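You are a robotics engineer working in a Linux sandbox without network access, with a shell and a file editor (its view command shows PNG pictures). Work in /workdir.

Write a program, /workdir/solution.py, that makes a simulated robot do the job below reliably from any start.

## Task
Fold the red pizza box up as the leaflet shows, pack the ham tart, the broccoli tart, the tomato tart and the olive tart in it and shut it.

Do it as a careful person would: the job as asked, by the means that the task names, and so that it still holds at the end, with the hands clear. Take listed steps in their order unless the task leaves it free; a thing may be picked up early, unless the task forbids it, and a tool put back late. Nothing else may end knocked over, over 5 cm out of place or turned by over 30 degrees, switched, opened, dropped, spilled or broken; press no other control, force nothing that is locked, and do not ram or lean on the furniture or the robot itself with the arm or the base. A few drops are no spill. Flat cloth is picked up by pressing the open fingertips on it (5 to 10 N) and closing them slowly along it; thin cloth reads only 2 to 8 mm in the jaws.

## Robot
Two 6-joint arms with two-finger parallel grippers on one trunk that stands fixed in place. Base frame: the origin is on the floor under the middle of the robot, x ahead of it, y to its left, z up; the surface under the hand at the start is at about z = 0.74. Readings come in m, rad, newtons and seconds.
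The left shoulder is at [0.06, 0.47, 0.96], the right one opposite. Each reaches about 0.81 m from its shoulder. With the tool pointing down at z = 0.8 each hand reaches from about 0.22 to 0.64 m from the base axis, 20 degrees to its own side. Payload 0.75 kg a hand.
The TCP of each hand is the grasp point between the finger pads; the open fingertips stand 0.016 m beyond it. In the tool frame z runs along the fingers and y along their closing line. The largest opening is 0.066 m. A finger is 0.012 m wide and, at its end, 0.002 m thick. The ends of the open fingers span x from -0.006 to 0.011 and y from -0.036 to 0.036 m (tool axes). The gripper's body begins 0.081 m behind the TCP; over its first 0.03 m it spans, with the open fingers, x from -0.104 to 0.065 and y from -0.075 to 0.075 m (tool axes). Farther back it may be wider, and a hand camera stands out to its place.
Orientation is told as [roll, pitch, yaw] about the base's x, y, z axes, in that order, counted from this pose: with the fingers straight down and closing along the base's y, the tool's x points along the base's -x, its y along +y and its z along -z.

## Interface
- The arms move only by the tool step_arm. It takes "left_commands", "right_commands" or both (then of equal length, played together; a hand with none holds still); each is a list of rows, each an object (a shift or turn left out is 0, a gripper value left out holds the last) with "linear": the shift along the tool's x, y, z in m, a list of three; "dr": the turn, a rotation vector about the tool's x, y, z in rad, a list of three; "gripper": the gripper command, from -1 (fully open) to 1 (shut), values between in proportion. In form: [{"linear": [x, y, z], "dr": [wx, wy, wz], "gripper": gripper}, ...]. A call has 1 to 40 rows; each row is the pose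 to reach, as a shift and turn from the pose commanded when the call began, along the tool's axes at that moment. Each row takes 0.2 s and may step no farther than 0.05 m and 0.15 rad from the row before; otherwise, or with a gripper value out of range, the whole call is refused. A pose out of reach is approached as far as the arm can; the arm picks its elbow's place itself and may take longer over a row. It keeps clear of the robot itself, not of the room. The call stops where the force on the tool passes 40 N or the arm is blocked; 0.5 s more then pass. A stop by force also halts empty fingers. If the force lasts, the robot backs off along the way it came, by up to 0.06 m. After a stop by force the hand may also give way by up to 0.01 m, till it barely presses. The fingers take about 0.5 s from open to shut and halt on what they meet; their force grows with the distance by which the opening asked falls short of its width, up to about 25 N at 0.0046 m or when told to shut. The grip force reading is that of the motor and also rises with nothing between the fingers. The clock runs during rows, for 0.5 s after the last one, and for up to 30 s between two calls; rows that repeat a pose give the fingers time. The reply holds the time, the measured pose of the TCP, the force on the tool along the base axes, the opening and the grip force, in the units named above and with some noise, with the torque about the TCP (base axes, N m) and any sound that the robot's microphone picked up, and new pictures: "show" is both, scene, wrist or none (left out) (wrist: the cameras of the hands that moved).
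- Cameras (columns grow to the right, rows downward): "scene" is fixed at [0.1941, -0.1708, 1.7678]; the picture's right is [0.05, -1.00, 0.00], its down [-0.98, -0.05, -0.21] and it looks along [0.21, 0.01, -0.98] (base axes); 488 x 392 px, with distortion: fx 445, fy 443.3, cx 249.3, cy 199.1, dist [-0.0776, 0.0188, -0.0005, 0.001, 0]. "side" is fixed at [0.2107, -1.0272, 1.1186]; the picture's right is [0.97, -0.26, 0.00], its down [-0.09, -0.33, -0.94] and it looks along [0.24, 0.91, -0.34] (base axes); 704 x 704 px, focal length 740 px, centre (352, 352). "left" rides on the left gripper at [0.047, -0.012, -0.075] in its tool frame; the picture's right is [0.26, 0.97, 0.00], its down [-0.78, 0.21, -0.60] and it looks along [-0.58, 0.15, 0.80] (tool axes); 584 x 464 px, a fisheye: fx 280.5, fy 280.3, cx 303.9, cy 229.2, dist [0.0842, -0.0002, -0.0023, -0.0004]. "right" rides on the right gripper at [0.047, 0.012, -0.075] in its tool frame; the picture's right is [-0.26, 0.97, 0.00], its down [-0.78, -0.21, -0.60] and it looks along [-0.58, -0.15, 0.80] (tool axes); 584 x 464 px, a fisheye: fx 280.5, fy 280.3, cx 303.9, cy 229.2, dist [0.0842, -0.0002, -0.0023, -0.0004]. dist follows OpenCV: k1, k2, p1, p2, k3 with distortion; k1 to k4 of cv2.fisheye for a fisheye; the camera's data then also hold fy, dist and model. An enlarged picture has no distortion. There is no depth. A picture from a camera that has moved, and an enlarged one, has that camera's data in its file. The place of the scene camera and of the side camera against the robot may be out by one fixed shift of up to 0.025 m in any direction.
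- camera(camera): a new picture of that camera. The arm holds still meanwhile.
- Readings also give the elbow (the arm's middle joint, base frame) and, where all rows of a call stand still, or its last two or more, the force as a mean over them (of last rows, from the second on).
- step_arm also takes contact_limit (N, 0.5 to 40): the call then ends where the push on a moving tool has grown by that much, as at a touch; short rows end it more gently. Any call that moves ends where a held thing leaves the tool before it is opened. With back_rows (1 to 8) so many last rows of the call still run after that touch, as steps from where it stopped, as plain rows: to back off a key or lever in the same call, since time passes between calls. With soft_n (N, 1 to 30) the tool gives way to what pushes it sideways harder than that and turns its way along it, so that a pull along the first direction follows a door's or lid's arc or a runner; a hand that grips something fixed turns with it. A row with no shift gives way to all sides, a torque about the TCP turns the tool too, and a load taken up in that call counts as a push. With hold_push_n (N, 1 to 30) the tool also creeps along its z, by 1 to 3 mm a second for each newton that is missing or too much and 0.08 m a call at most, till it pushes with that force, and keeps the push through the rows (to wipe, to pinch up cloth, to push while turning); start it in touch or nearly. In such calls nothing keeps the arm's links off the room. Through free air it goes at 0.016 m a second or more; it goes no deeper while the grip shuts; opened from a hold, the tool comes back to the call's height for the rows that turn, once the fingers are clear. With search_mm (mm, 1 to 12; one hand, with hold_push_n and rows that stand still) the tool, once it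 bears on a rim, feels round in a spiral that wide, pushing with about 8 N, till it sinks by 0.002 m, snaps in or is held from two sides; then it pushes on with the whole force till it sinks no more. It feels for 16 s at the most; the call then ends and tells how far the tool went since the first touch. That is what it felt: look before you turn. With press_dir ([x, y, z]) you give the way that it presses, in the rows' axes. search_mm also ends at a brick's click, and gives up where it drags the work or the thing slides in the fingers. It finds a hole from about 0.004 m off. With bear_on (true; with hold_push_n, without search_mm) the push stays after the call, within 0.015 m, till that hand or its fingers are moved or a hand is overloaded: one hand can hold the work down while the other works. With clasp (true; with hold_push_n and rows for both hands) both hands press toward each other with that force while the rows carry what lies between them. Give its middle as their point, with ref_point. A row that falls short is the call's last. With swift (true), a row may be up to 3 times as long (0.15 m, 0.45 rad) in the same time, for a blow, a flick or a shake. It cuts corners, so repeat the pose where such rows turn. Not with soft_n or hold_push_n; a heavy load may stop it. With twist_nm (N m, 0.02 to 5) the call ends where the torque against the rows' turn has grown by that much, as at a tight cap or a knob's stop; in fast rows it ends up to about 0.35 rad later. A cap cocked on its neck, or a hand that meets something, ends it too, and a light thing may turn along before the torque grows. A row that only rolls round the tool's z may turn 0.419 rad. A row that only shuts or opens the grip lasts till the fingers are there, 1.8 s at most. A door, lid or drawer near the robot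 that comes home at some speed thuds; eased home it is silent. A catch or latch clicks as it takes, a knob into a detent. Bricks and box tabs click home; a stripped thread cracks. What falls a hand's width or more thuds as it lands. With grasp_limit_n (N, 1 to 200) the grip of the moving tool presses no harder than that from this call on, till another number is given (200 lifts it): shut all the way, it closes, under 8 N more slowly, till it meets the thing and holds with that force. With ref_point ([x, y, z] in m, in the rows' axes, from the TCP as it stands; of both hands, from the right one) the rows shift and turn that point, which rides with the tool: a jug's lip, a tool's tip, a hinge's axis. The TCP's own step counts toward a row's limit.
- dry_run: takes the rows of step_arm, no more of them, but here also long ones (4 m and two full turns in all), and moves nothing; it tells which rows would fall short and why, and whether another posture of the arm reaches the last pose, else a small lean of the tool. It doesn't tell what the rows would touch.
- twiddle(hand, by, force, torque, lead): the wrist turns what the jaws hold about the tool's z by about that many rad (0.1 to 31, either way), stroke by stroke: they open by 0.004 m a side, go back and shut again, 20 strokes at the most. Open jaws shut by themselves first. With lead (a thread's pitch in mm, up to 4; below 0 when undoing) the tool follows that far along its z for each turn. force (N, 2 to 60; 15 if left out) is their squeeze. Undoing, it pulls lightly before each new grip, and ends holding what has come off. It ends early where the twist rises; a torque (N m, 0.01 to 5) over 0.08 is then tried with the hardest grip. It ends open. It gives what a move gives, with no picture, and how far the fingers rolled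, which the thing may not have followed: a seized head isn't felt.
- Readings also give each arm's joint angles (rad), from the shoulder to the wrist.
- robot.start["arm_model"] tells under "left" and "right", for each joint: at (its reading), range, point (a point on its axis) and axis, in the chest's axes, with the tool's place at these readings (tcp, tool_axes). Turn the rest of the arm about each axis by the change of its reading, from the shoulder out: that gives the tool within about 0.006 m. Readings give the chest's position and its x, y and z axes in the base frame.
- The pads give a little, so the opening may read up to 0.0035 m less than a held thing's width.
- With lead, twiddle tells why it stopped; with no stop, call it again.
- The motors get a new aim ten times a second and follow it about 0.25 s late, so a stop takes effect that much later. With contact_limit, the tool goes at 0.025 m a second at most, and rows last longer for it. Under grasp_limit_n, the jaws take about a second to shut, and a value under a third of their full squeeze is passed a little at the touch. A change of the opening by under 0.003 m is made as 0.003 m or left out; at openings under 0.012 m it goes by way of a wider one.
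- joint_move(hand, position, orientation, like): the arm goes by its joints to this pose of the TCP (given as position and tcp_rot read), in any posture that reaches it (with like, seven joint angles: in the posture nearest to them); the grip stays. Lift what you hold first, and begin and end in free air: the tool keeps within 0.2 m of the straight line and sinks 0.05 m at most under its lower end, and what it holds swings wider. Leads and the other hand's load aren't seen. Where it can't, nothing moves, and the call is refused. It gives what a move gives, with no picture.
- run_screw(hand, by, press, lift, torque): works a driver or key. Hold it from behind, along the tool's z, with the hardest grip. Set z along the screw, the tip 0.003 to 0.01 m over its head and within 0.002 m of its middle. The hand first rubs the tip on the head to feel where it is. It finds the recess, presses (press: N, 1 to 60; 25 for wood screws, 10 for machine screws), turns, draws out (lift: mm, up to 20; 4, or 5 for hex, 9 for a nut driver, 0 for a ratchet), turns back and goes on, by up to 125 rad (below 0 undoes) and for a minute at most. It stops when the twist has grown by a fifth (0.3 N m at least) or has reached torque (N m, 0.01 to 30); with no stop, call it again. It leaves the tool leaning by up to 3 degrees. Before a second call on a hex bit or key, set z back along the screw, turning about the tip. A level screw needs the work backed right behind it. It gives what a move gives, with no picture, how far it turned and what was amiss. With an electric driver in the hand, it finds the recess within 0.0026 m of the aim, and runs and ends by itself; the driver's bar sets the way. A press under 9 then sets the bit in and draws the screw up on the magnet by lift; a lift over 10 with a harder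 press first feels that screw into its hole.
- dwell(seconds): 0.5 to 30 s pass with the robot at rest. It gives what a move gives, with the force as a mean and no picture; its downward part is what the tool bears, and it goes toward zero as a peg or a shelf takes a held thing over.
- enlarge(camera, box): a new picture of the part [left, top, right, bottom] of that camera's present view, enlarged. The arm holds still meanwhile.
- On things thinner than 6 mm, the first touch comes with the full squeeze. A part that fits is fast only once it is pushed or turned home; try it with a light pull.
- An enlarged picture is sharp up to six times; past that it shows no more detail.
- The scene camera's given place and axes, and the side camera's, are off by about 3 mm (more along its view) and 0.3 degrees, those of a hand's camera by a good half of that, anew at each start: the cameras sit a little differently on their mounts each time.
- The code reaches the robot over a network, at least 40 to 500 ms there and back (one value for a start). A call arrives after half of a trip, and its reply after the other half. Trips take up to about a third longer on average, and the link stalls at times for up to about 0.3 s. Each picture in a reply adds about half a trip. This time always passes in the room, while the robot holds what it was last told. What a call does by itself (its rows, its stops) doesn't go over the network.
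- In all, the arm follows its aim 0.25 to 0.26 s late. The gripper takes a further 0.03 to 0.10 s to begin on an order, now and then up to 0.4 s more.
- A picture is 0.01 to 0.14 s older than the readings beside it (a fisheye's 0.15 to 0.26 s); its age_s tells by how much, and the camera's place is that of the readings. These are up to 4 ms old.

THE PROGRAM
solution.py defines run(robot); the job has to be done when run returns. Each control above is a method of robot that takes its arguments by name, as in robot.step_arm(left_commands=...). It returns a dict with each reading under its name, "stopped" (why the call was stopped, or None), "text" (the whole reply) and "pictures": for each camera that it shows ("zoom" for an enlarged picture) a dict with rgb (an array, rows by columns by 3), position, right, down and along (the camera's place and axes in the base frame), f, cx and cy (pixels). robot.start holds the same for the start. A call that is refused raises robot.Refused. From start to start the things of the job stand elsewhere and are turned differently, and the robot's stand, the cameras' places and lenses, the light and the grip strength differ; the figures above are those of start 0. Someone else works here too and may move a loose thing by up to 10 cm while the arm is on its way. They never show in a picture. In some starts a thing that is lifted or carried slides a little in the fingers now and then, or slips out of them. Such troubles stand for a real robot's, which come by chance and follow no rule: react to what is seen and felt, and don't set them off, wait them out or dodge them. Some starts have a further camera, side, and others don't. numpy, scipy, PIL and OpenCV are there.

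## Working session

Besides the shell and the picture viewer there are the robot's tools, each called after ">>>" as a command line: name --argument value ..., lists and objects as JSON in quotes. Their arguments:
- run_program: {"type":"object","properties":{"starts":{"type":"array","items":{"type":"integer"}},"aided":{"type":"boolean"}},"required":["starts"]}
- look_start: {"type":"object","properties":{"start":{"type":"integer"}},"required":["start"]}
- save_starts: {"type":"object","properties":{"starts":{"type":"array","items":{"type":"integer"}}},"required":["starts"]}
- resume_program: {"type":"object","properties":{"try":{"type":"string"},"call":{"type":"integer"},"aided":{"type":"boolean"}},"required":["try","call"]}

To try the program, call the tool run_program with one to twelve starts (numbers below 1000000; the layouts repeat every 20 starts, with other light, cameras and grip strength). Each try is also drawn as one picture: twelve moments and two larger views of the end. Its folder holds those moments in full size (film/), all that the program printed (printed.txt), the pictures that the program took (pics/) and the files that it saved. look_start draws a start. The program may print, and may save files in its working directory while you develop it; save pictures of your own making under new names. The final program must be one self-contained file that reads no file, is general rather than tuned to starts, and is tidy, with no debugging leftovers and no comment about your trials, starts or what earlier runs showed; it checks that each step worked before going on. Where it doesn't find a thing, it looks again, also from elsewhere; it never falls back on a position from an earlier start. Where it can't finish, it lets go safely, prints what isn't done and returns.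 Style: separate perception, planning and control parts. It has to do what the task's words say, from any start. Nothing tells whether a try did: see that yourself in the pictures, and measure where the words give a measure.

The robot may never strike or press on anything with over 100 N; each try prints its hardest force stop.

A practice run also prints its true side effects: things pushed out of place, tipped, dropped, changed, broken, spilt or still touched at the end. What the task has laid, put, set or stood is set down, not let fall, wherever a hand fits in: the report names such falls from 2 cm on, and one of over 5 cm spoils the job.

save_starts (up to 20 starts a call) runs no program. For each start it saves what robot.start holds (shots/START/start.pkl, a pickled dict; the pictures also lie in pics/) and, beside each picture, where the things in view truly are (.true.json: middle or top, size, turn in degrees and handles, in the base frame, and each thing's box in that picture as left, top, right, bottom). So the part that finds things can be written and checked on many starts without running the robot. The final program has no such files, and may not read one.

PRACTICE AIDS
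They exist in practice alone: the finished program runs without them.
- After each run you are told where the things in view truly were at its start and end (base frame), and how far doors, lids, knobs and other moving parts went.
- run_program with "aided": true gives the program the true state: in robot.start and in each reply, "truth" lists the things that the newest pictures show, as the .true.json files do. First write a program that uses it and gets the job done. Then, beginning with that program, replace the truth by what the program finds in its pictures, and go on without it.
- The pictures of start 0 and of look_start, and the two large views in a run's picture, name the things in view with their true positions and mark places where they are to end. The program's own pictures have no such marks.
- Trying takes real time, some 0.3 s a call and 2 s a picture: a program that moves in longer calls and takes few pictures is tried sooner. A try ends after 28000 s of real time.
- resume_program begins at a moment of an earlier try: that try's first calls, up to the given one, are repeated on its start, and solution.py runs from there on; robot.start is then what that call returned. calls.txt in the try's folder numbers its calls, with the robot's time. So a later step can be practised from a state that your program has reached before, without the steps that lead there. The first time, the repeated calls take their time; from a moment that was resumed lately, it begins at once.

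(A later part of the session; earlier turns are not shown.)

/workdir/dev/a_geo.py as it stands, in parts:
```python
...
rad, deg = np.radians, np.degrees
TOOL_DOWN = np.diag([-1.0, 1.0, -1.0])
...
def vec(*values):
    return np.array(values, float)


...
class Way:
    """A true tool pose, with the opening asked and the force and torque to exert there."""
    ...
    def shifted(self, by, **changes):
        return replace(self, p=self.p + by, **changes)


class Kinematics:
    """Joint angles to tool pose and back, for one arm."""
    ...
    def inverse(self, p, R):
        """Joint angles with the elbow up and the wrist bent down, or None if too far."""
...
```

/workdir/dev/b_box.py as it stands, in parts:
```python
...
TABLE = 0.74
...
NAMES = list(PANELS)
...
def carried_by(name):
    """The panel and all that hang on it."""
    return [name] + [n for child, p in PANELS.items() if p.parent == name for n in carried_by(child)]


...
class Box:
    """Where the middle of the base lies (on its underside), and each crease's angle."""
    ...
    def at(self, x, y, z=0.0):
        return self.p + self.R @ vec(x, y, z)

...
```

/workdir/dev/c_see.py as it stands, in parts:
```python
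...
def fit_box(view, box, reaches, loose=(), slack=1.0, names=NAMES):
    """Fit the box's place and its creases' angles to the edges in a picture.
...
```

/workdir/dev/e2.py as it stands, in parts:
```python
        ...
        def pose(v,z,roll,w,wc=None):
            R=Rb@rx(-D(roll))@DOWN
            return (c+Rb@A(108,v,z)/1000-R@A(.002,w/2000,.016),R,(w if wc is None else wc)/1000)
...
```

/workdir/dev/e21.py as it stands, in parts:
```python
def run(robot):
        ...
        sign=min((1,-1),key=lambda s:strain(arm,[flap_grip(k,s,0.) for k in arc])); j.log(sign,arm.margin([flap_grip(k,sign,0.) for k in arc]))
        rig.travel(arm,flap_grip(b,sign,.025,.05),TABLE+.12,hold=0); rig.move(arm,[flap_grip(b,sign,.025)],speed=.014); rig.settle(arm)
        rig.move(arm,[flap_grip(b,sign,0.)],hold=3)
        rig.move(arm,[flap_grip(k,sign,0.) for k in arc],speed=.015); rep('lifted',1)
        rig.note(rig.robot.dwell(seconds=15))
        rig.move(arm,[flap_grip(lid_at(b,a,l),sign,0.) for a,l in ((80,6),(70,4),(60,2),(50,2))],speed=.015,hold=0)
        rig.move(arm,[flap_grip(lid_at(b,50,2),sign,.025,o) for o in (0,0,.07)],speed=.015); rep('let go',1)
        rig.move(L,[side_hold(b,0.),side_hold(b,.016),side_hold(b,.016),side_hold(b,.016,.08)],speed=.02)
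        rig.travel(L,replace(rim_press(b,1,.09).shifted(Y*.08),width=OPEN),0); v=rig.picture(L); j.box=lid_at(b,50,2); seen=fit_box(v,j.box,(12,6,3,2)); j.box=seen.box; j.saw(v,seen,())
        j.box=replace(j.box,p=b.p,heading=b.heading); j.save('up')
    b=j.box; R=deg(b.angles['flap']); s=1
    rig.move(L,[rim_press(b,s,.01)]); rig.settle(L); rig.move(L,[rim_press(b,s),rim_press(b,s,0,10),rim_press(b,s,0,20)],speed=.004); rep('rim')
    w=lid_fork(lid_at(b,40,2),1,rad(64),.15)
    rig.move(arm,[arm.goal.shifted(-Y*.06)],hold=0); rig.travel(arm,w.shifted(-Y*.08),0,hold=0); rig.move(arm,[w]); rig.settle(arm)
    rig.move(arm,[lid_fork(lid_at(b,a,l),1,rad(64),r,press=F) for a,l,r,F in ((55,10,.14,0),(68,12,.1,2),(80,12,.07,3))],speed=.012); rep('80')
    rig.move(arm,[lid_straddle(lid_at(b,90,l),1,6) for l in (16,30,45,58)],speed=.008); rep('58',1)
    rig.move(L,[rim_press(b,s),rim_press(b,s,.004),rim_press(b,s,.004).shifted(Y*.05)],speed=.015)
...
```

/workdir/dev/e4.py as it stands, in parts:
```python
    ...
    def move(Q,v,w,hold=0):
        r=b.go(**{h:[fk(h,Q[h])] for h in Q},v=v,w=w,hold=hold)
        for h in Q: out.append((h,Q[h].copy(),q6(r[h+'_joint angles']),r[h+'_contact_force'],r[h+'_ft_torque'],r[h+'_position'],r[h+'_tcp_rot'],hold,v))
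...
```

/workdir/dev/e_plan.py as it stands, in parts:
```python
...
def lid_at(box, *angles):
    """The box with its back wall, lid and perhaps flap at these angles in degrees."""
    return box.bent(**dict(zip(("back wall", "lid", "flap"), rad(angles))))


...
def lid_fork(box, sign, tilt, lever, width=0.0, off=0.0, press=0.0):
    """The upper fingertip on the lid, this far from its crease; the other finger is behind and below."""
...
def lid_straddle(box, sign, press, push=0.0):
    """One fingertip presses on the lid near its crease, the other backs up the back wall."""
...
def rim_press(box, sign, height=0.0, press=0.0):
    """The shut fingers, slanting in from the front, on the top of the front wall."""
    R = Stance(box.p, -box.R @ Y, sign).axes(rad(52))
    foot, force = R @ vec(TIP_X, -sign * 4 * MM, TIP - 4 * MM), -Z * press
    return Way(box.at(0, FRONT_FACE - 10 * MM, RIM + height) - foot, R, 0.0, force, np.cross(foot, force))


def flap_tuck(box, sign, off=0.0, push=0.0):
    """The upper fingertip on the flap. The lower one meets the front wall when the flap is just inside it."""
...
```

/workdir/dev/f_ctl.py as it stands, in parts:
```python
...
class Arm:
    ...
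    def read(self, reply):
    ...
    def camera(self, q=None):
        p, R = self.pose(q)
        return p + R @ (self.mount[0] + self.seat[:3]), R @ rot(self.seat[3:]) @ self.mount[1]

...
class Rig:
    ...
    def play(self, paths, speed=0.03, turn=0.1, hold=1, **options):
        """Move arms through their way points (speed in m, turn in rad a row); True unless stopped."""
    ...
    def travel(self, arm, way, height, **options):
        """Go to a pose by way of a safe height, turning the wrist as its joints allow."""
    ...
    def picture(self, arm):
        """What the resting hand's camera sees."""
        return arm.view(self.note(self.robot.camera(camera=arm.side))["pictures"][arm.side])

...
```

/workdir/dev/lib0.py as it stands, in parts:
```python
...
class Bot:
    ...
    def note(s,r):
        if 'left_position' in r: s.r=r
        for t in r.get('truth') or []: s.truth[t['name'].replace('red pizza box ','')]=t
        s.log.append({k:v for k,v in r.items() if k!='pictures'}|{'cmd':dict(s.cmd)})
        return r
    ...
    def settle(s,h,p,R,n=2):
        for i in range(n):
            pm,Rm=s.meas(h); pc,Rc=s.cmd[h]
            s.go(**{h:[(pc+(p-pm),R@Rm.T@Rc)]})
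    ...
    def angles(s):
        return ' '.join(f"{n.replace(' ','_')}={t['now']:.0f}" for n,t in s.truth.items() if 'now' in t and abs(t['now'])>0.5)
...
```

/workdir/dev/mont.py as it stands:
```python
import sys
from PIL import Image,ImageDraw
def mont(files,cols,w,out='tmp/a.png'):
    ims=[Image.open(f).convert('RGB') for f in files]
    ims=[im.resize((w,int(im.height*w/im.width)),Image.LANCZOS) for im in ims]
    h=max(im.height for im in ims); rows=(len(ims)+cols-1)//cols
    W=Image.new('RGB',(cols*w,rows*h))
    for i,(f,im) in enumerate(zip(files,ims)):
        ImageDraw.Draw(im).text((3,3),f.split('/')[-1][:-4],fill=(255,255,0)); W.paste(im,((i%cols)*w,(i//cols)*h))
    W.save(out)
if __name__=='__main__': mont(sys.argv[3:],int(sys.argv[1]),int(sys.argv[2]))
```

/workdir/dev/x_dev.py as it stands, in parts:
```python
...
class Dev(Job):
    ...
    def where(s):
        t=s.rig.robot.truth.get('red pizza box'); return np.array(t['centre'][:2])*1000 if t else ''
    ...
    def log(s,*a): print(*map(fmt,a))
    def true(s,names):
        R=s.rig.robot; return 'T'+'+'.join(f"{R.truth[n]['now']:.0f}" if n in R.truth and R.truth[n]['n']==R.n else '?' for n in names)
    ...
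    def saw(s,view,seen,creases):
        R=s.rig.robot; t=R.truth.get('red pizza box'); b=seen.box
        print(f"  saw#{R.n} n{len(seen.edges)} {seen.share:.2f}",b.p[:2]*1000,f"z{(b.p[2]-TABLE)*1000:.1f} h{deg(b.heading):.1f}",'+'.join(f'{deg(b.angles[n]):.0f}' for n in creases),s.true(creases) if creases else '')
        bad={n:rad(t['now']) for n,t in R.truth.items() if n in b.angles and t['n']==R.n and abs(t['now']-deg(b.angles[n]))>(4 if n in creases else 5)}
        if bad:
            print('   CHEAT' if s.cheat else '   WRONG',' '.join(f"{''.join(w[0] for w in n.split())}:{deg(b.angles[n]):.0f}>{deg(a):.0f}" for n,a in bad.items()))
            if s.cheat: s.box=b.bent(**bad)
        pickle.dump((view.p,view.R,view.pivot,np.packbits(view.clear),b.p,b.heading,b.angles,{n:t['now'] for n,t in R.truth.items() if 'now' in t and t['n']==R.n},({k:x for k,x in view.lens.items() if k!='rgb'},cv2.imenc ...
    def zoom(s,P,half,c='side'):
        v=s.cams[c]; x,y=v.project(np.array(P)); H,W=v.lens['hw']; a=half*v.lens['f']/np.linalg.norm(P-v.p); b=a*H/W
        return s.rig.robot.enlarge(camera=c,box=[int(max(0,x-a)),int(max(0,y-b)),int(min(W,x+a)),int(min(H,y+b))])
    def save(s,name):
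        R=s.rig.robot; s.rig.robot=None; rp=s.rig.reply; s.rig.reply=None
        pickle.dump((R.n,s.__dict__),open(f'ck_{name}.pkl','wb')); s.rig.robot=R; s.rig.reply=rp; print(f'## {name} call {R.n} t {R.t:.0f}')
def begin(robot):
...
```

>>> resume_program --try "048_start0" --call 554 --aided true

```text
start 0: the program ran to its end; ended at 1659 s after 72 calls; force stops 3, the hardest at 43 N; side effects: quiche box lid is still touched; picture: runs/057_start0/film.png
truly, at the start (base frame, m): red pizza box middle [0.376, -0.22, 0.741], turned -171.0 degrees; ham tart middle [0.365, 0.156, 0.758], turned 80.0 degrees; red pizza box inside top [0.376, -0.221, 0.743], turned -171.0 degrees; broccoli tart middle [0.377, 0.021, 0.759], turned 151.0 degrees; tomato tart middle [0.457, 0.164, 0.759], turned 106.0 degrees; olive tart middle [0.536, -0.019, 0.756], turned -139.0 degrees; red pizza box front wall middle [0.358, -0.103, 0.741], turned to -0.0 degrees (shut 90.0, open 0.0); red pizza box wall top middle [0.354, -0.073, 0.741], turned to -0.0 degrees (shut 90.0, open 0.0); red pizza box right front ear middle [0.247, -0.121, 0.741], turned to -0.0 degrees (shut 90.0, open 0.0); red pizza box inner wall middle [0.349, -0.044, 0.741], turned to -0.0 degrees (shut 90.0, open 0.0); red pizza box right side middle [0.264, -0.237, 0.741], turned to 0.0 degrees (shut 90.0, open 0.0); serving slate middle [0.46, 0.085, 0.744], turned -90.0 degrees; red pizza box left front ear middle [0.47, -0.087, 0.741], turned to -0.0 degrees (shut 90.0, open 0.0); red pizza box left side middle [0.488, -0.203, 0.741], turned to 0.0 degrees (shut 90.0, open 0.0); red pizza box back wall middle [0.394, -0.337, 0.741], turned to -0.0 degrees (shut 90.0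, open 0.0); red pizza box right back ear middle [0.282, -0.353, 0.741], turned to 0.0 degrees (shut 90.0, open 0.0)
truly, at the end (base frame, m): red pizza box middle [0.429, -0.233, 0.742], turned 167.0 degrees; ham tart middle [0.365, 0.156, 0.758], turned 80.0 degrees; red pizza box inside top [0.429, -0.234, 0.743], turned 167.0 degrees; broccoli tart middle [0.377, 0.021, 0.759], turned 151.0 degrees; tomato tart middle [0.457, 0.164, 0.759], turned 106.0 degrees; olive tart middle [0.543, -0.015, 0.756], turned -144.0 degrees; red pizza box lid middle [0.413, -0.305, 0.865], turned to 55.8 degrees (shut 90.0, open 0.0); red pizza box wall top middle [0.449, -0.146, 0.795], turned to 88.0 degrees (shut 90.0, open 0.0); red pizza box front wall middle [0.449, -0.143, 0.768], turned to 89.5 degrees (shut 90.0, open 0.0); red pizza box inner wall middle [0.448, -0.15, 0.769], turned to 91.2 degrees (shut 90.0, open 0.0); red pizza box left lid wing middle [0.498, -0.303, 0.858], turned to 89.6 degrees (shut 90.0, open 0.0); red pizza box right lid wing middle [0.337, -0.267, 0.858], turned to 90.3 degrees (shut 90.0, open 0.0); red pizza box back wall middle [0.407, -0.334, 0.765], turned to 63.0 degrees (shut 90.0, open 0.0); red pizza box left back ear middle [0.466, -0.333, 0.768], turned to 87.6 degrees (shut 90.0, open 0.0); red pizza box lid flap middle [0.426, -0.246, 0.952], turned to 28.2 degrees (shut 90.0, open 0.0); red pizza box right back ear middle [0.353, -0.307, 0.768], turned to 87.6 degrees (shut 90.0, open 0.0)
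truly, parts that move: red pizza box front wall turns from 90 (shut) to 0 (open) degrees: -0 at the start, -0.1 to 91.3 on the way, 89.5 at the end; red pizza box wall top turns from 90 (shut) to 0 (open) degrees: -0 at the start, -0 to 94.9 on the way, 88 at the end; red pizza box right front ear turns from 90 (shut) to 0 (open) degrees: -0 at the start, -27.8 to 134.4 on the way, 89.6 at the end; red pizza box inner wall turns from 90 (shut) to 0 (open) degrees: -0 at the start, -0 to 154.1 on the way, 91.2 at the end; red pizza box right side turns from 90 (shut) to 0 (open) degrees: 0 at the start, 0 to 148.2 on the way, 89.2 at the end; red pizza box left front ear turns from 90 (shut) to 0 (open) degrees: -0 at the start, -47 to 133.2 on the way, 89.6 at the end; red pizza box left side turns from 90 (shut) to 0 (open) degrees: 0 at the start, 0 to 151.4 on the way, 89.1 at the end; red pizza box back wall turns from 90 (shut) to 0 (open) degrees: -0 at the start, -1.7 to 90.5 on the way, 63 at the end
.] R [ 0.2 -0.5 -0.8] 24.8 L [-0.6 -0.1 -0.1] 2.0
  saw#585 n152 0.60 [ 415.  -223.4] z1.2 h-1.7  
   CHEAT l:-2>8
## up call 585 t 1526
rim T?+8+53+?+89 [ 411. -229.] R [ 0.2 -0.3 -0.7] 24.8 L [-1.9  0.7 -5. ] 0.0
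80 T78+14+53+91+? [ 411. -229.] R [0.  0.5 1.1] 0.0 L [-2.   0.4 -5. ] 0.0
58 T90+59+53+?+? [ 411. -229.] R [-2.1  0.4 -4.3] 61.0 L [-2.   0.4 -5. ] 0.0
   !! 598 ['left hand out of reach, approached as far as the arm can: row 5 (row 5: joint 6 at its end (1 is at the shoulder); short by 0.006 m and 0.0 rad)']
70 T90+72+53+?+? [ 410. -228.] R [-2.8  1.1 -4.5] 58.0 L [  0.2 -19.   -0.8] 0.0
   !! 600 ['left hand out of reach, approached as far as the arm can: row 1 (row 1: joint 6 at its end (1 is at the shoulder); short by 0.01 m and 0.052 rad)']
## near call 605 t 1562
55.4 T90+61+64+?+? [ 419. -222.] R [2.3 2.7 4.5] 58.2 L [12.4  2.5  2.3] 29.6
65 T90+60+74+?+? [ 419. -222.] R [2.7 3.3 4.9] 57.8 L [12.5  1.   0.7] 29.6
78 T90+60+85+?+? [ 417. -221.] R [1.7 5.1 5.3] 58.0 L [10.2  0.8  0.7] 29.6
90 T90+61+91+?+? [ 419. -221.] R [2.3 4.6 5.7] 57.2 L [12.4  1.9  3.5] 29.2
   !! 610 ['stopped in row 3 (left hand): the force on the tool passed its limit at 40 N (the readings are from after the stop); the commanded pose is now the measured one']
100 T90+62+90+?+? [ 421. -224.] R [0. 0. 0.] 58.0 L [0. 0. 0.] 29.6
   !! 611 ['left hand out of reach, approached as far as the arm can: row 1 (row 1: joint 6 at its end (1 is at the shoulder); short by 0.009 m and 0.035 rad)']
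100 T90+61+90+?+? [ 422. -222.] R [3.8 4.9 8.3] 57.2 L [18.4  5.6 12.2] 29.0
77 T90+58+93+?+? [ 425. -218.] R [ 5.8  6.4 12.8] 58.0 L [22.6  3.5 30.6] 29.2
   !! 614 ['left hand out of reach, approached as far as the arm can: row 1 (row 1: joint 6 at its end (1 is at the shoulder); short by 0.006 m and 0.0 rad)']
80 T90+58+93+?+? [ 425. -218.] R [ 6.1  5.3 15. ] 58.0 L [22.8  3.4 39.6] 28.8
83 T85+72+46+?+? [ 431. -225.] R [ 7.8 -6.6 10.8] 59.0 L [42.1 11.3 39.6] 29.6
   !! 617 ['left hand out of reach, approached as far as the arm can: row 1 (row 1: joint 6 at its end (1 is at the shoulder); short by 0.011 m and 0.0 rad)']
93 T87+83+26+?+? [ 431. -226.] R [  7.  -11.6  12.1] 56.4 L [ 42.5 -25.5  38.7] 29.2
## shut call 619 t 1594
off T63+56+?+90+? [ 429. -233.] R [  4.4 -18.1   7.9] 56.0 L [ 44.5 -25.1  42.2] 30.0
end T63+56+?+90+? [ 429. -233.] R [  4.4 -18.1   8.1] 56.0 L [ 44.5 -25.2  42.2] 30.0
end T63+56+?+90+? [ 429. -233.] R [  4.5 -18.1   8.2] 56.0 L [ 44.4 -25.2  42.4] 30.0
```

View /workdir/runs/057_start0/film.png

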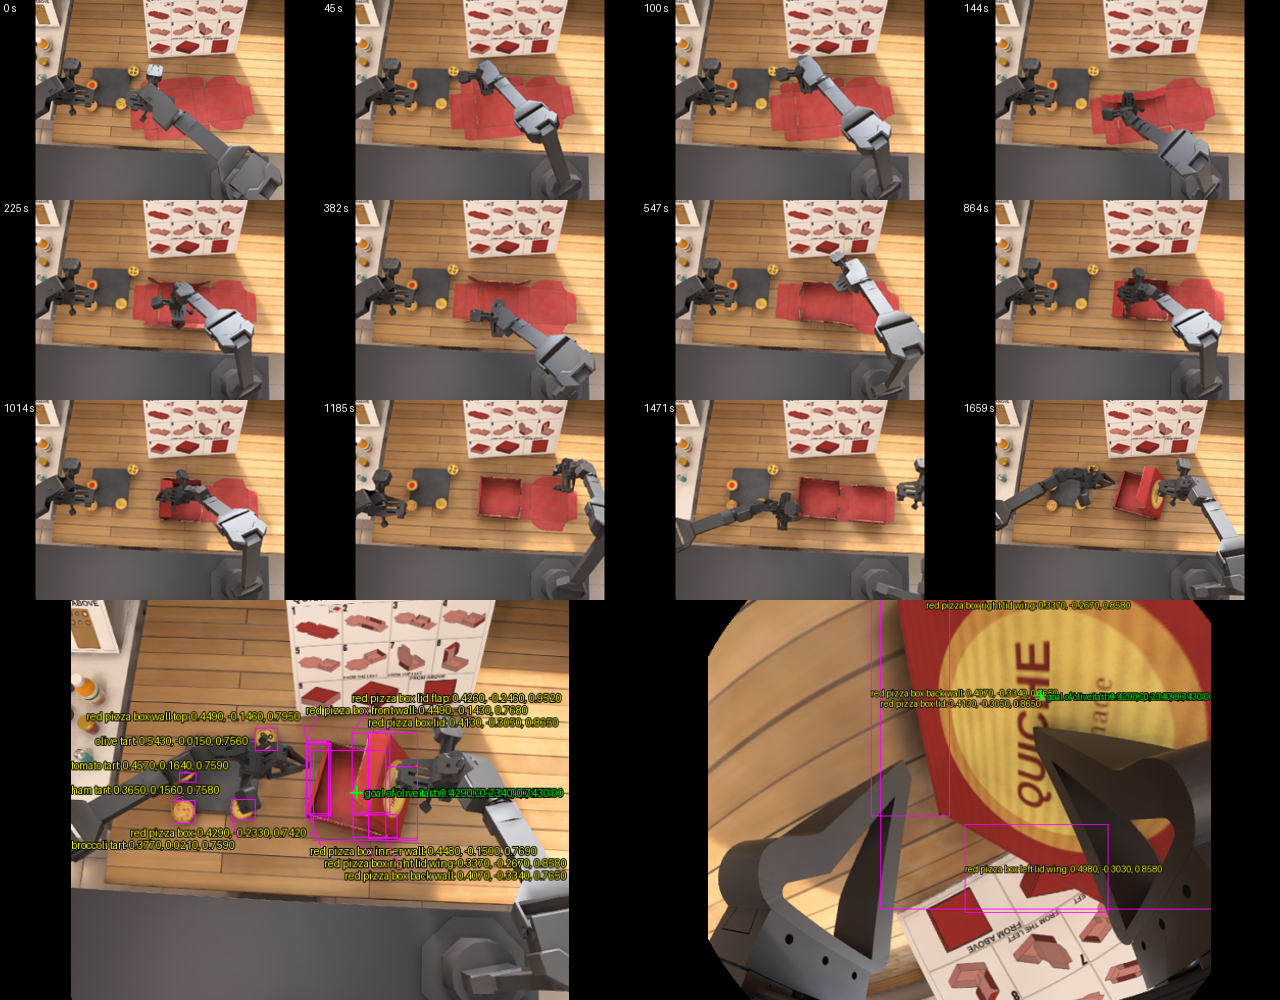

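```bash
cd /workdir; head -8 runs/057_start0/printed.txt | cut -c1-150; sed -i 's/s=1$/s=-1/; s/rim_press(b,1,.09)/rim_press(b,-1,.09)/' dev/e21.py; ./mk e21.py runs/048_start0/ck_f30.pkl; python3 - <<'E'
exec(open('/workdir/tmp/L.py').read())
k=Kinematics('left')
for x,y,h in ((.41,-.225,-2),(.38,-.225,0),(.38,-.225,15),(.36,-.24,20),(.4,-.19,0)):
  b=Box(vec(x,y,TABLE),rad(h))
  for s in (1,-1): print(x,y,h,s,[k.inverse(w.p,w.R).round(2).tolist() for w in (rim_press(b,s),flap_tuck(lid_at(b,90,70,51),s,.02).shifted(Y*.04),flap_tuck(lid_at(b,90,80,99),s))])
E
```

```text
over 28.6 90.0 w 41.6 40.8 0.0 a 0.5 -0.2 F 15.3 T92 [ 413. -234.]
dwelt T93
  saw#565 n123 0.89 [ 415.1 -228.2] z1.9 h-2.1 55 T54
   all wt:93 f:54 lw:91 lbe:80 rw:92 rfe:90 rbe:82
1 0.2
lifted T?+19+38+91+89 [ 411. -230.] R [-0.8 -1.3 -2.3] 1.8 L [-0.7 -0.2 -0. ] 2.0
let go T35+?+53+?+89 [ 411. -230.] R [ 0.2 -0.5 -0.8] 24.8 L [-0.6 -0.1 -0.1] 2.0
  saw#585 n152 0.60 [ 415.  -223.4] z1.2 h-1.7  
0.41 -0.225 -2 1 [[0.9, 1.1, 0.86, 0.98, 0.66, -2.92], [0.77, 0.82, 1.41, 1.6, 0.73, 2.64], [0.86, 1.12, 1.04, 1.56, 0.66, 2.76]]
0.41 -0.225 -2 -1 [[0.89, 1.11, 0.83, 0.97, 0.68, 0.23], [0.76, 0.83, 1.39, 1.59, 0.74, -0.49], [0.85, 1.13, 1.01, 1.55, 0.66, -0.36]]
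0.38 -0.225 0 1 [[0.95, 1.0, 1.07, 1.09, 0.54, -3.01], [0.83, 0.75, 1.56, 1.77, 0.67, 2.5], [0.91, 1.03, 1.22, 1.77, 0.59, 2.58]]
0.38 -0.225 0 -1 [[0.95, 1.01, 1.05, 1.08, 0.55, 0.14], [0.82, 0.76, 1.55, 1.76, 0.67, -0.63], [0.91, 1.04, 1.2, 1.75, 0.6, -0.54]]
0.38 -0.225 15 1 [[1.06, 0.91, 1.26, 1.16, 0.21, -2.88], [0.98, 0.66, 1.77, 2.45, 0.47, 2.05], [1.05, 0.95, 1.42, 2.5, 0.4, 2.06]]
0.38 -0.225 15 -1 [[1.06, 0.91, 1.25, 1.15, 0.22, 0.27], [0.97, 0.66, 1.76, 2.43, 0.47, -1.07], [1.04, 0.95, 1.41, 2.48, 0.4, -1.07]]
0.36 -0.24 20 1 [[1.15, 0.91, 1.25, 0.64, 0.09, -2.25], [1.1, 0.65, 1.78, 2.87, 0.42, 1.77], [1.15, 0.95, 1.42, 2.94, 0.34, 1.73]]
0.36 -0.24 20 -1 [[1.14, 0.91, 1.25, 0.68, 0.1, 0.85], [1.09, 0.65, 1.78, 2.85, 0.42, -1.36], [1.14, 0.95, 1.41, 2.92, 0.34, -1.4]]
0.4 -0.19 0 1 [[0.88, 0.94, 1.18, 1.19, 0.57, 3.12], [0.74, 0.72, 1.62, 1.74, 0.74, 2.48], [0.84, 0.99, 1.31, 1.77, 0.66, 2.51]]
0.4 -0.19 0 -1 [[0.88, 0.95, 1.16, 1.17, 0.58, -0.01], [0.74, 0.73, 1.6, 1.72, 0.74, -0.65], [0.84, 1.0, 1.29, 1.76, 0.66, -0.61]]
```

>>> resume_program --try "048_start0" --call 554 --aided true

```text
start 0: the program ran to its end; ended at 1661 s after 71 calls; force stops 2, the hardest at 40 N; side effects: quiche box lid is still touched; picture: runs/058_start0/film.png
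truly, at the start (base frame, m): red pizza box middle [0.376, -0.22, 0.741], turned -171.0 degrees; ham tart middle [0.365, 0.156, 0.758], turned 80.0 degrees; red pizza box inside top [0.376, -0.221, 0.743], turned -171.0 degrees; broccoli tart middle [0.377, 0.021, 0.759], turned 151.0 degrees; tomato tart middle [0.457, 0.164, 0.759], turned 106.0 degrees; olive tart middle [0.536, -0.019, 0.756], turned -139.0 degrees; red pizza box front wall middle [0.358, -0.103, 0.741], turned to -0.0 degrees (shut 90.0, open 0.0); red pizza box wall top middle [0.354, -0.073, 0.741], turned to -0.0 degrees (shut 90.0, open 0.0); red pizza box right front ear middle [0.247, -0.121, 0.741], turned to -0.0 degrees (shut 90.0, open 0.0); red pizza box inner wall middle [0.349, -0.044, 0.741], turned to -0.0 degrees (shut 90.0, open 0.0); red pizza box right side middle [0.264, -0.237, 0.741], turned to 0.0 degrees (shut 90.0, open 0.0); serving slate middle [0.46, 0.085, 0.744], turned -90.0 degrees; red pizza box left front ear middle [0.47, -0.087, 0.741], turned to -0.0 degrees (shut 90.0, open 0.0); red pizza box left side middle [0.488, -0.203, 0.741], turned to 0.0 degrees (shut 90.0, open 0.0); red pizza box back wall middle [0.394, -0.337, 0.741], turned to -0.0 degrees (shut 90.0, open 0.0); red pizza box right back ear middle [0.282, -0.353, 0.741], turned to 0.0 degrees (shut 90.0, open 0.0)
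truly, at the end (base frame, m): red pizza box middle [0.412, -0.23, 0.742], turned 178.0 degrees; ham tart middle [0.365, 0.156, 0.758], turned 80.0 degrees; broccoli tart middle [0.377, 0.021, 0.759], turned 151.0 degrees; olive tart middle [0.543, -0.015, 0.756], turned -144.0 degrees; red pizza box lid middle [0.41, -0.287, 0.861], turned to 55.8 degrees (shut 90.0, open 0.0); red pizza box wall top middle [0.415, -0.142, 0.795], turned to 88.3 degrees (shut 90.0, open 0.0); red pizza box front wall middle [0.415, -0.139, 0.768], turned to 89.5 degrees (shut 90.0, open 0.0); red pizza box inner wall middle [0.415, -0.146, 0.769], turned to 90.9 degrees (shut 90.0, open 0.0); red pizza box right front ear middle [0.357, -0.14, 0.768], turned to 89.6 degrees (shut 90.0, open 0.0); red pizza box left lid wing middle [0.492, -0.271, 0.851], turned to 90.4 degrees (shut 90.0, open 0.0); red pizza box right lid wing middle [0.329, -0.265, 0.851], turned to 91.2 degrees (shut 90.0, open 0.0); red pizza box back wall middle [0.408, -0.33, 0.767], turned to 71.4 degrees (shut 90.0, open 0.0); red pizza box right back ear middle [0.351, -0.317, 0.768], turned to 88.3 degrees (shut 90.0, open 0.0); red pizza box lid flap middle [0.412, -0.213, 0.933], turned to 43.9 degrees (shut 90.0, open 0.0); red pizza box left side middle [0.499, -0.234, 0.768], turned to 89.1 degrees (shut 90.0, open 0.0); red pizza box right side middle [0.325, -0.227, 0.768], turned to 89.1 degrees (shut 90.0, open 0.0)
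truly, parts that move: red pizza box front wall turns from 90 (shut) to 0 (open) degrees: -0 at the start, -0 to 89.5 on the way, 89.5 at the end; red pizza box wall top turns from 90 (shut) to 0 (open) degrees: -0 at the start, -0 to 93.2 on the way, 88.3 at the end; red pizza box right front ear turns from 90 (shut) to 0 (open) degrees: -0 at the start, -0 to 89.6 on the way, 89.6 at the end; red pizza box inner wall turns from 90 (shut) to 0 (open) degrees: -0 at the start, -0 to 90.9 on the way, 90.9 at the end; red pizza box right side turns from 90 (shut) to 0 (open) degrees: 0 at the start, 0 to 89.8 on the way, 89.1 at the end; red pizza box left front ear turns from 90 (shut) to 0 (open) degrees: -0 at the start, -0 to 89.6 on the way, 89.6 at the end; red pizza box left side turns from 90 (shut) to 0 (open) degrees: 0 at the start, 0 to 89.8 on the way, 89.1 at the end; red pizza box back wall turns from 90 (shut) to 0 (open) degrees: -0 at the start, -0.1 to 90.5 on the way, 71.4 at the end
over 28.6 90.0 w 41.6 39.8 0.0 a 1.3 -0.2 F 16.4 T93 [ 413. -234.]
dwelt T93
  saw#565 n118 0.86 [ 415.9 -228.9] z1.8 h-2.0 56 T54
   all fw:90 wt:93 f:54 lw:91 lbe:80 rw:92 rbe:82
1 0.2
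lifted T?+19+39+91+89 [ 412. -231.] R [-0.5 -1.  -2.6] 1.8 L [-0.7 -1.2  1. ] 2.0
let go T36+8+54+?+89 [ 412. -231.] R [-0.3 -1.  -0.9] 24.8 L [-0.7 -1.2  0.8] 2.0
  saw#588 n188 0.74 [ 416.2 -225.8] z2.2 h-1.5  
   CHEAT l:-2>8
## up call 588 t 1531
rim T?+8+54+91+89 [ 411. -229.] R [-0.2 -0.7 -0.7] 24.8 L [-0.7  0.8 -5.3] 0.0
80 T78+14+54+91+? [ 411. -229.] R [-0.8  1.4  1.2] 0.0 L [-0.7  0.8 -5.3] 0.0
58 T90+58+54+?+? [ 411. -229.] R [-2.3 -0.2 -4. ] 61.2 L [-0.7  0.9 -5.4] 0.0
70 T90+73+54+?+? [ 411. -228.] R [-3.1  1.  -5.1] 58.2 L [-1.8 -0.6 -0.7] 0.0
## near call 604 t 1561
56.1 T90+74+61+?+? [ 410. -229.] R [-3.6  2.9 -4.9] 58.2 L [0.1 0.8 0.9] 30.2
65 T90+74+67+?+? [ 410. -229.] R [-4.2  4.1 -5. ] 58.2 L [-0.7  0.4  1.4] 30.4
78 T89+75+79+?+? [ 409. -227.] R [-4.7  5.5 -4.7] 58.6 L [-1.6 -1.   2.3] 30.2
90 T86+79+81+?+? [ 411. -227.] R [-3.8  3.5 -4.3] 59.2 L [1.8 0.6 7. ] 30.0
100 T86+79+81+?+? [ 412. -228.] R [-3.1  2.1 -3.1] 59.6 L [10.3  2.2 15.5] 30.2
100 T86+79+81+?+? [ 412. -228.] R [-2.9  2.2 -2.9] 60.0 L [11.2  0.2 19.7] 30.2
   !! 612 ['stopped in row 3 (left hand): the force on the tool passed its limit at 40 N (the readings are from after the stop); the commanded pose is now the measured one']
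77 T86+79+80+?+? [ 413. -229.] R [0. 0. 0.] 58.4 L [0. 0. 0.] 30.4
   !! 613 ['stopped in row 10 (left hand): the force on the tool passed its limit at 40 N (the readings are from after the stop); the commanded pose is now the measured one']
80 T87+78+81+?+? [ 415. -227.] R [0. 0. 0.] 58.2 L [0. 0. 0.] 30.4
83 T87+85+61+?+? [ 412. -231.] R [ 0.3 -0.7  0.9] 56.0 L [ 4.2 -2.9 12.5] 30.4
93 T89+88+36+?+? [ 412. -231.] R [-0.2 -0.3  4.4] 56.2 L [ 1.2 -6.6 17.3] 30.4
## shut call 618 t 1596
off T72+56+?+90+? [ 412. -230.] R [2.2 1.  5.3] 56.0 L [ 1.2 -6.5 17.3] 30.4
end T71+56+?+90+? [ 412. -230.] R [2.3 0.9 5.4] 56.0 L [ 1.2 -6.5 17.3] 30.4
end T71+56+?+90+? [ 412. -230.] R [2.4 0.9 5.5] 56.0 L [ 1.2 -6.5 17.4] 30.4
```

```bash
cd /workdir; ls runs/058_start0/pics | grep png | tr '\n' ' '; P=runs/058_start0/pics; python3 dev/mont.py 2 600 $(ls $P/*zoom.png | head -1) $(ls $P/*left.png | tail -3)
```

```text
613_right.png 624_right.png 641_side.png 645_side.png 648_left.png 658_side.png 663_left.png 664_zoom.png 671_left.png 674_left.png 678_side.png 681_side.png 683_side.png 685_side.png 686_zoom.png 
```

View /workdir/tmp/a.png

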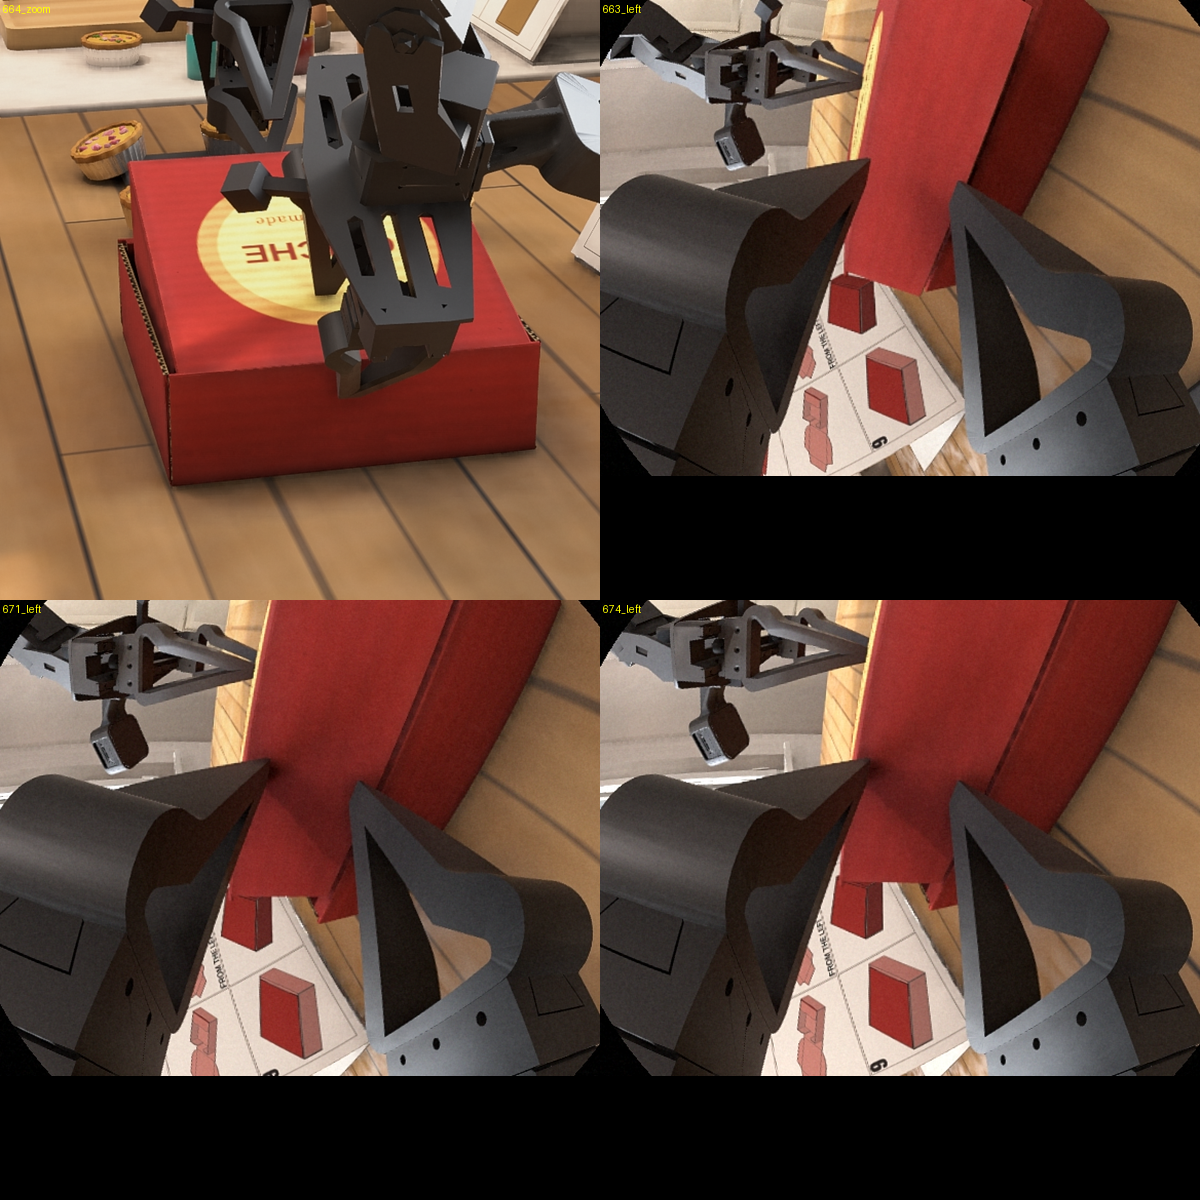

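```bash
cd /workdir; cat > dev/e22.py <<'E'
def run(robot):
    j=begin(robot); rig,arm,L=j.rig,j.right,j.left
    N=['back wall','lid','flap']
    def rep(t,pic=False):
        if pic: rig.robot.camera(camera='side')
        j.log(t,j.true(N),j.where(),'R',(arm.pose()[0]-arm.goal.p)*1000,'L',(L.pose()[0]-L.goal.p)*1000,L.force)
    v=rig.picture(L); seen=fit_box(v,lid_at(j.box,36,8),(12,6,3,2),names=[n for n in NAMES if n not in carried_by('back wall')]); j.box=seen.box; j.saw(v,seen,())
    b=j.box; R=deg(b.angles['flap']); s=-1
    rig.move(L,[rim_press(b,s,.01)]); rig.settle(L); rig.move(L,[rim_press(b,s),rim_press(b,s,0,10),rim_press(b,s,0,20)],speed=.004); rep('rim')
    w=lid_fork(lid_at(b,36,2),1,rad(64),.15)
    rig.move(arm,[arm.goal.shifted(-Y*.06)],hold=0); rig.travel(arm,w.shifted(-Y*.08),0,hold=0); rig.move(arm,[w]); rig.settle(arm)
    rig.move(arm,[lid_fork(lid_at(b,a,l),1,rad(64),r,press=F) for a,l,r,F in ((55,10,.14,0),(68,12,.1,2),(80,12,.07,3))],speed=.012); rep('80')
    rig.move(arm,[lid_straddle(lid_at(b,90,l),1,4) for l in (16,30,45,58)],speed=.008); rep('58')
    rig.move(L,[rim_press(b,s),rim_press(b,s,.004),rim_press(b,s,.004).shifted(Y*.05)],speed=.015)
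    rig.move(arm,[lid_straddle(lid_at(b,90,69),1,4)],speed=.008); rep('69'); rig.settle(arm); rep('69')
    t0=flap_tuck(lid_at(b,90,69,R),s,.02)
    rig.move(L,[t0.shifted(Y*.04),t0],speed=.015); rig.settle(L); j.save('near')
    for l,f,F in ((69,R,0),(69,65,2),(69,78,4),(70,90,6),(72,97,8),(74,100,12)):
        rig.play({L:[flap_tuck(lid_at(b,90,l,f),s,push=F)],arm:[lid_straddle(lid_at(b,90,l),1,4,F+3)]},speed=.005); rep(f)
    rig.picture(L)
    for l,F,P in ((77,11,7),(80,10,10)):
        rig.play({L:[flap_tuck(lid_at(b,90,l,99),s,push=F).shifted(-Z*.005)],arm:[lid_straddle(lid_at(b,90,l),1,P,F+3)]},speed=.005); rep(l)
    rig.picture(L); w=flap_tuck(lid_at(b,90,80,99),s)
    rig.play({L:[w.shifted(Y*.012)],arm:[lid_straddle(lid_at(b,90,83),1,12,0)]},speed=.03); rep(83)
    rig.play({L:[w.shifted(Y*.05)],arm:[lid_straddle(lid_at(b,89,l),1,15,0) for l in (86,89,93)]},speed=.012); rep(93,1)
    rig.note(rig.robot.dwell(seconds=15)); j.save('shut')
    rig.move(arm,[arm.goal.shifted(Z*.09-Y*.03,force=0*Z,torque=0*Z)]); rep('off',1)
    for k in range(2): rig.note(rig.robot.dwell(seconds=30)); rep('end',1)
    j.zoom(b.at(0,0,.05),.15); j.save('end')
E
./mk e22.py runs/058_start0/ck_up.pkl
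```

```text
(no output)
```

>>> resume_program --try "058_start0" --call 588 --aided true

```text
start 0: the program ran to its end; ended at 1671 s after 42 calls; force stops 0; side effects: none; picture: runs/059_start0/film.png
truly, at the start (base frame, m): red pizza box middle [0.376, -0.22, 0.741], turned -171.0 degrees; ham tart middle [0.365, 0.156, 0.758], turned 80.0 degrees; red pizza box inside top [0.376, -0.221, 0.743], turned -171.0 degrees; broccoli tart middle [0.377, 0.021, 0.759], turned 151.0 degrees; tomato tart middle [0.457, 0.164, 0.759], turned 106.0 degrees; olive tart middle [0.536, -0.019, 0.756], turned -139.0 degrees; red pizza box front wall middle [0.358, -0.103, 0.741], turned to -0.0 degrees (shut 90.0, open 0.0); red pizza box wall top middle [0.354, -0.073, 0.741], turned to -0.0 degrees (shut 90.0, open 0.0); red pizza box right front ear middle [0.247, -0.121, 0.741], turned to -0.0 degrees (shut 90.0, open 0.0); red pizza box inner wall middle [0.349, -0.044, 0.741], turned to -0.0 degrees (shut 90.0, open 0.0); red pizza box right side middle [0.264, -0.237, 0.741], turned to 0.0 degrees (shut 90.0, open 0.0); serving slate middle [0.46, 0.085, 0.744], turned -90.0 degrees; red pizza box left front ear middle [0.47, -0.087, 0.741], turned to -0.0 degrees (shut 90.0, open 0.0); red pizza box left side middle [0.488, -0.203, 0.741], turned to 0.0 degrees (shut 90.0, open 0.0); red pizza box back wall middle [0.394, -0.337, 0.741], turned to -0.0 degrees (shut 90.0, open 0.0); red pizza box right back ear middle [0.282, -0.353, 0.741], turned to 0.0 degrees (shut 90.0, open 0.0)
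truly, at the end (base frame, m): red pizza box middle [0.409, -0.226, 0.742], turned 178.0 degrees; ham tart middle [0.365, 0.156, 0.758], turned 80.0 degrees; red pizza box inside top [0.409, -0.228, 0.743], turned 178.0 degrees; broccoli tart middle [0.375, 0.022, 0.759], turned 153.0 degrees; tomato tart middle [0.457, 0.164, 0.759], turned 106.0 degrees; olive tart middle [0.543, -0.015, 0.756], turned -144.0 degrees; red pizza box front wall middle [0.413, -0.134, 0.768], turned to 89.5 degrees (shut 90.0, open 0.0); red pizza box wall top middle [0.413, -0.138, 0.795], turned to 89.1 degrees (shut 90.0, open 0.0); red pizza box inner wall middle [0.412, -0.142, 0.768], turned to 90.1 degrees (shut 90.0, open 0.0); red pizza box lid flap middle [0.412, -0.146, 0.766], turned to 85.4 degrees (shut 90.0, open 0.0); red pizza box left front ear middle [0.47, -0.14, 0.768], turned to 89.6 degrees (shut 90.0, open 0.0); red pizza box right front ear middle [0.355, -0.136, 0.768], turned to 89.6 degrees (shut 90.0, open 0.0); red pizza box back wall middle [0.406, -0.319, 0.768], turned to 87.7 degrees (shut 90.0, open 0.0); red pizza box lid middle [0.409, -0.233, 0.791], turned to 94.4 degrees (shut 90.0, open 0.0); red pizza box right back ear middle [0.349, -0.312, 0.768], turned to 89.5 degrees (shut 90.0, open 0.0); red pizza box left side middle [0.496, -0.229, 0.768], turned to 89.6 degrees (shut 90.0, open 0.0)
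truly, parts that move: red pizza box front wall turns from 90 (shut) to 0 (open) degrees: -0 at the start, -0 to 90.6 on the way, 89.5 at the end; red pizza box wall top turns from 90 (shut) to 0 (open) degrees: -0 at the start, -0 to 93.2 on the way, 89.1 at the end; red pizza box right front ear turns from 90 (shut) to 0 (open) degrees: -0 at the start, -0 to 89.6 on the way, 89.6 at the end; red pizza box inner wall turns from 90 (shut) to 0 (open) degrees: -0 at the start, -0 to 90.9 on the way, 90.1 at the end; red pizza box right side turns from 90 (shut) to 0 (open) degrees: 0 at the start, 0 to 89.8 on the way, 89.2 at the end; red pizza box left front ear turns from 90 (shut) to 0 (open) degrees: -0 at the start, -0 to 90.4 on the way, 89.6 at the end; red pizza box left side turns from 90 (shut) to 0 (open) degrees: 0 at the start, 0 to 89.8 on the way, 89.6 at the end; red pizza box back wall turns from 90 (shut) to 0 (open) degrees: -0 at the start, -0.1 to 90.5 on the way, 87.7 at the end
  saw#589 n96 0.61 [ 416.3 -224.9] z1.6 h-1.6  
rim T?+8+54 [ 411. -229.] R [ 0.1 -0.8 -0.7] L [-2.4 -0.7 -4.3] [ 2.7 -3.  14.5]
80 T80+15+54 [ 411. -229.] R [ 0.2  1.3 -0. ] L [-2.4 -0.9 -4.4] [ 1.8 -2.6 14.1]
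58 T90+60+54 [ 411. -229.] R [-0.9 -1.2 -4.2] L [-2.4 -0.9 -4.4] [ 1.6 -2.3 14.3]
69 T90+71+54 [ 411. -228.] R [-1.1 -1.2 -3.9] L [-1.5 -0.7 -0.9] [ 13.2 -13.9  -8.3]
69 T90+66+54 [ 412. -224.] R [0.5 0.2 0.3] L [-1.5 -0.7 -0.9] [ 12.7 -14.9  -7.3]
## near call 609 t 1572
56.1 T90+68+66 [ 412. -224.] R [-0.   1.5  0.2] L [-0.7  2.4 -0.8] [-10.1  12.6   6.3]
65 T90+68+73 [ 412. -224.] R [0.1 2.  0.2] L [-0.2  1.3  0.7] [-9.8 15.2  5.6]
78 T90+68+85 [ 412. -224.] R [-0.8  3.2  0.3] L [-0.4  1.2  0.7] [-9.8 14.8  4.8]
90 T86+79+89 [ 412. -222.] R [-2.3  4.  -0.5] L [-0.4  0.7  2.8] [-8.8 18.5  8.7]
97 T89+73+111 [ 411. -223.] R [-2.3  5.4 -0.8] L [-0.1 -2.4  8.1] [-1.8 10.1  6.2]
100 T90+70+125 [ 411. -220.] R [-2.6  8.7  2. ] L [-2.1 -4.5 12.9] [-9.  19.5 10.8]
77 T90+72+132 [ 412. -220.] R [-2.   8.   3.1] L [-1.6 -7.7 25.8] [-11.6  26.1  18.2]
80 T90+74+142 [ 412. -222.] R [-1.1  6.9  3.5] L [-0.5 -9.5 34. ] [-12.6  26.7  22.6]
83 T86+81+121 [ 413. -219.] R [-0.4  6.1  4.4] L [ -1.9 -11.   29.5] [  9.2 -17.5   0.4]
93 T88+94+86 [ 412. -223.] R [-2.2 -2.1 -0.4] L [-1.6 -0.5 -1.7] [ 10.1 -13.  -10.2]
## shut call 623 t 1605
off T88+94+85 [ 409. -226.] R [-1.2  0.5 -2. ] L [-1.6 -0.3 -1.7] [ 10.7 -12.7  -9.2]
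end T88+94+85 [ 409. -226.] R [-0.9 -0.  -1.5] L [-1.6 -0.3 -1.6] [ 10.8 -12.7  -9.8]
end T88+94+85 [ 409. -226.] R [-0.8  0.1 -1.3] L [-1.6 -0.2 -1.6] [ 10.3 -11.9  -9.6]
## end call 630 t 1670
```

```bash
cd /workdir; cat > dev/e23.py <<'E'
def run(robot):
    j=begin(robot); rig,arm,L=j.rig,j.right,j.left
    N=['back wall','lid','flap']
    def rep(t):
        rig.robot.camera(camera='side'); j.log(t,j.true(N),j.where())
    b=j.box; rep('start')
    w=Way(b.at(.02,-.11,.035),TOOL_DOWN,0.)
    rig.travel(arm,w,TABLE+.14); rig.move(arm,[w.shifted(Y*.025)],speed=.01); rep('pushed')
    rig.move(arm,[w.shifted(-Y*.06),w.shifted(-Y*.06+Z*.15)]); rep('away')
    rig.note(rig.robot.dwell(seconds=20)); rep('wait')
    w=Way(b.at(0,.04,.068),TOOL_DOWN,0.)
    rig.travel(arm,w,TABLE+.25); rig.move(arm,[replace(w,force=-Z*6)]); rep('tap'); rig.move(arm,[w.shifted(Z*.2)],speed=.045); rep('off')
    rig.note(rig.robot.dwell(seconds=20)); rep('wait')
E
./mk e23.py runs/059_start0/ck_end.pkl
```

```text
(no output)
```

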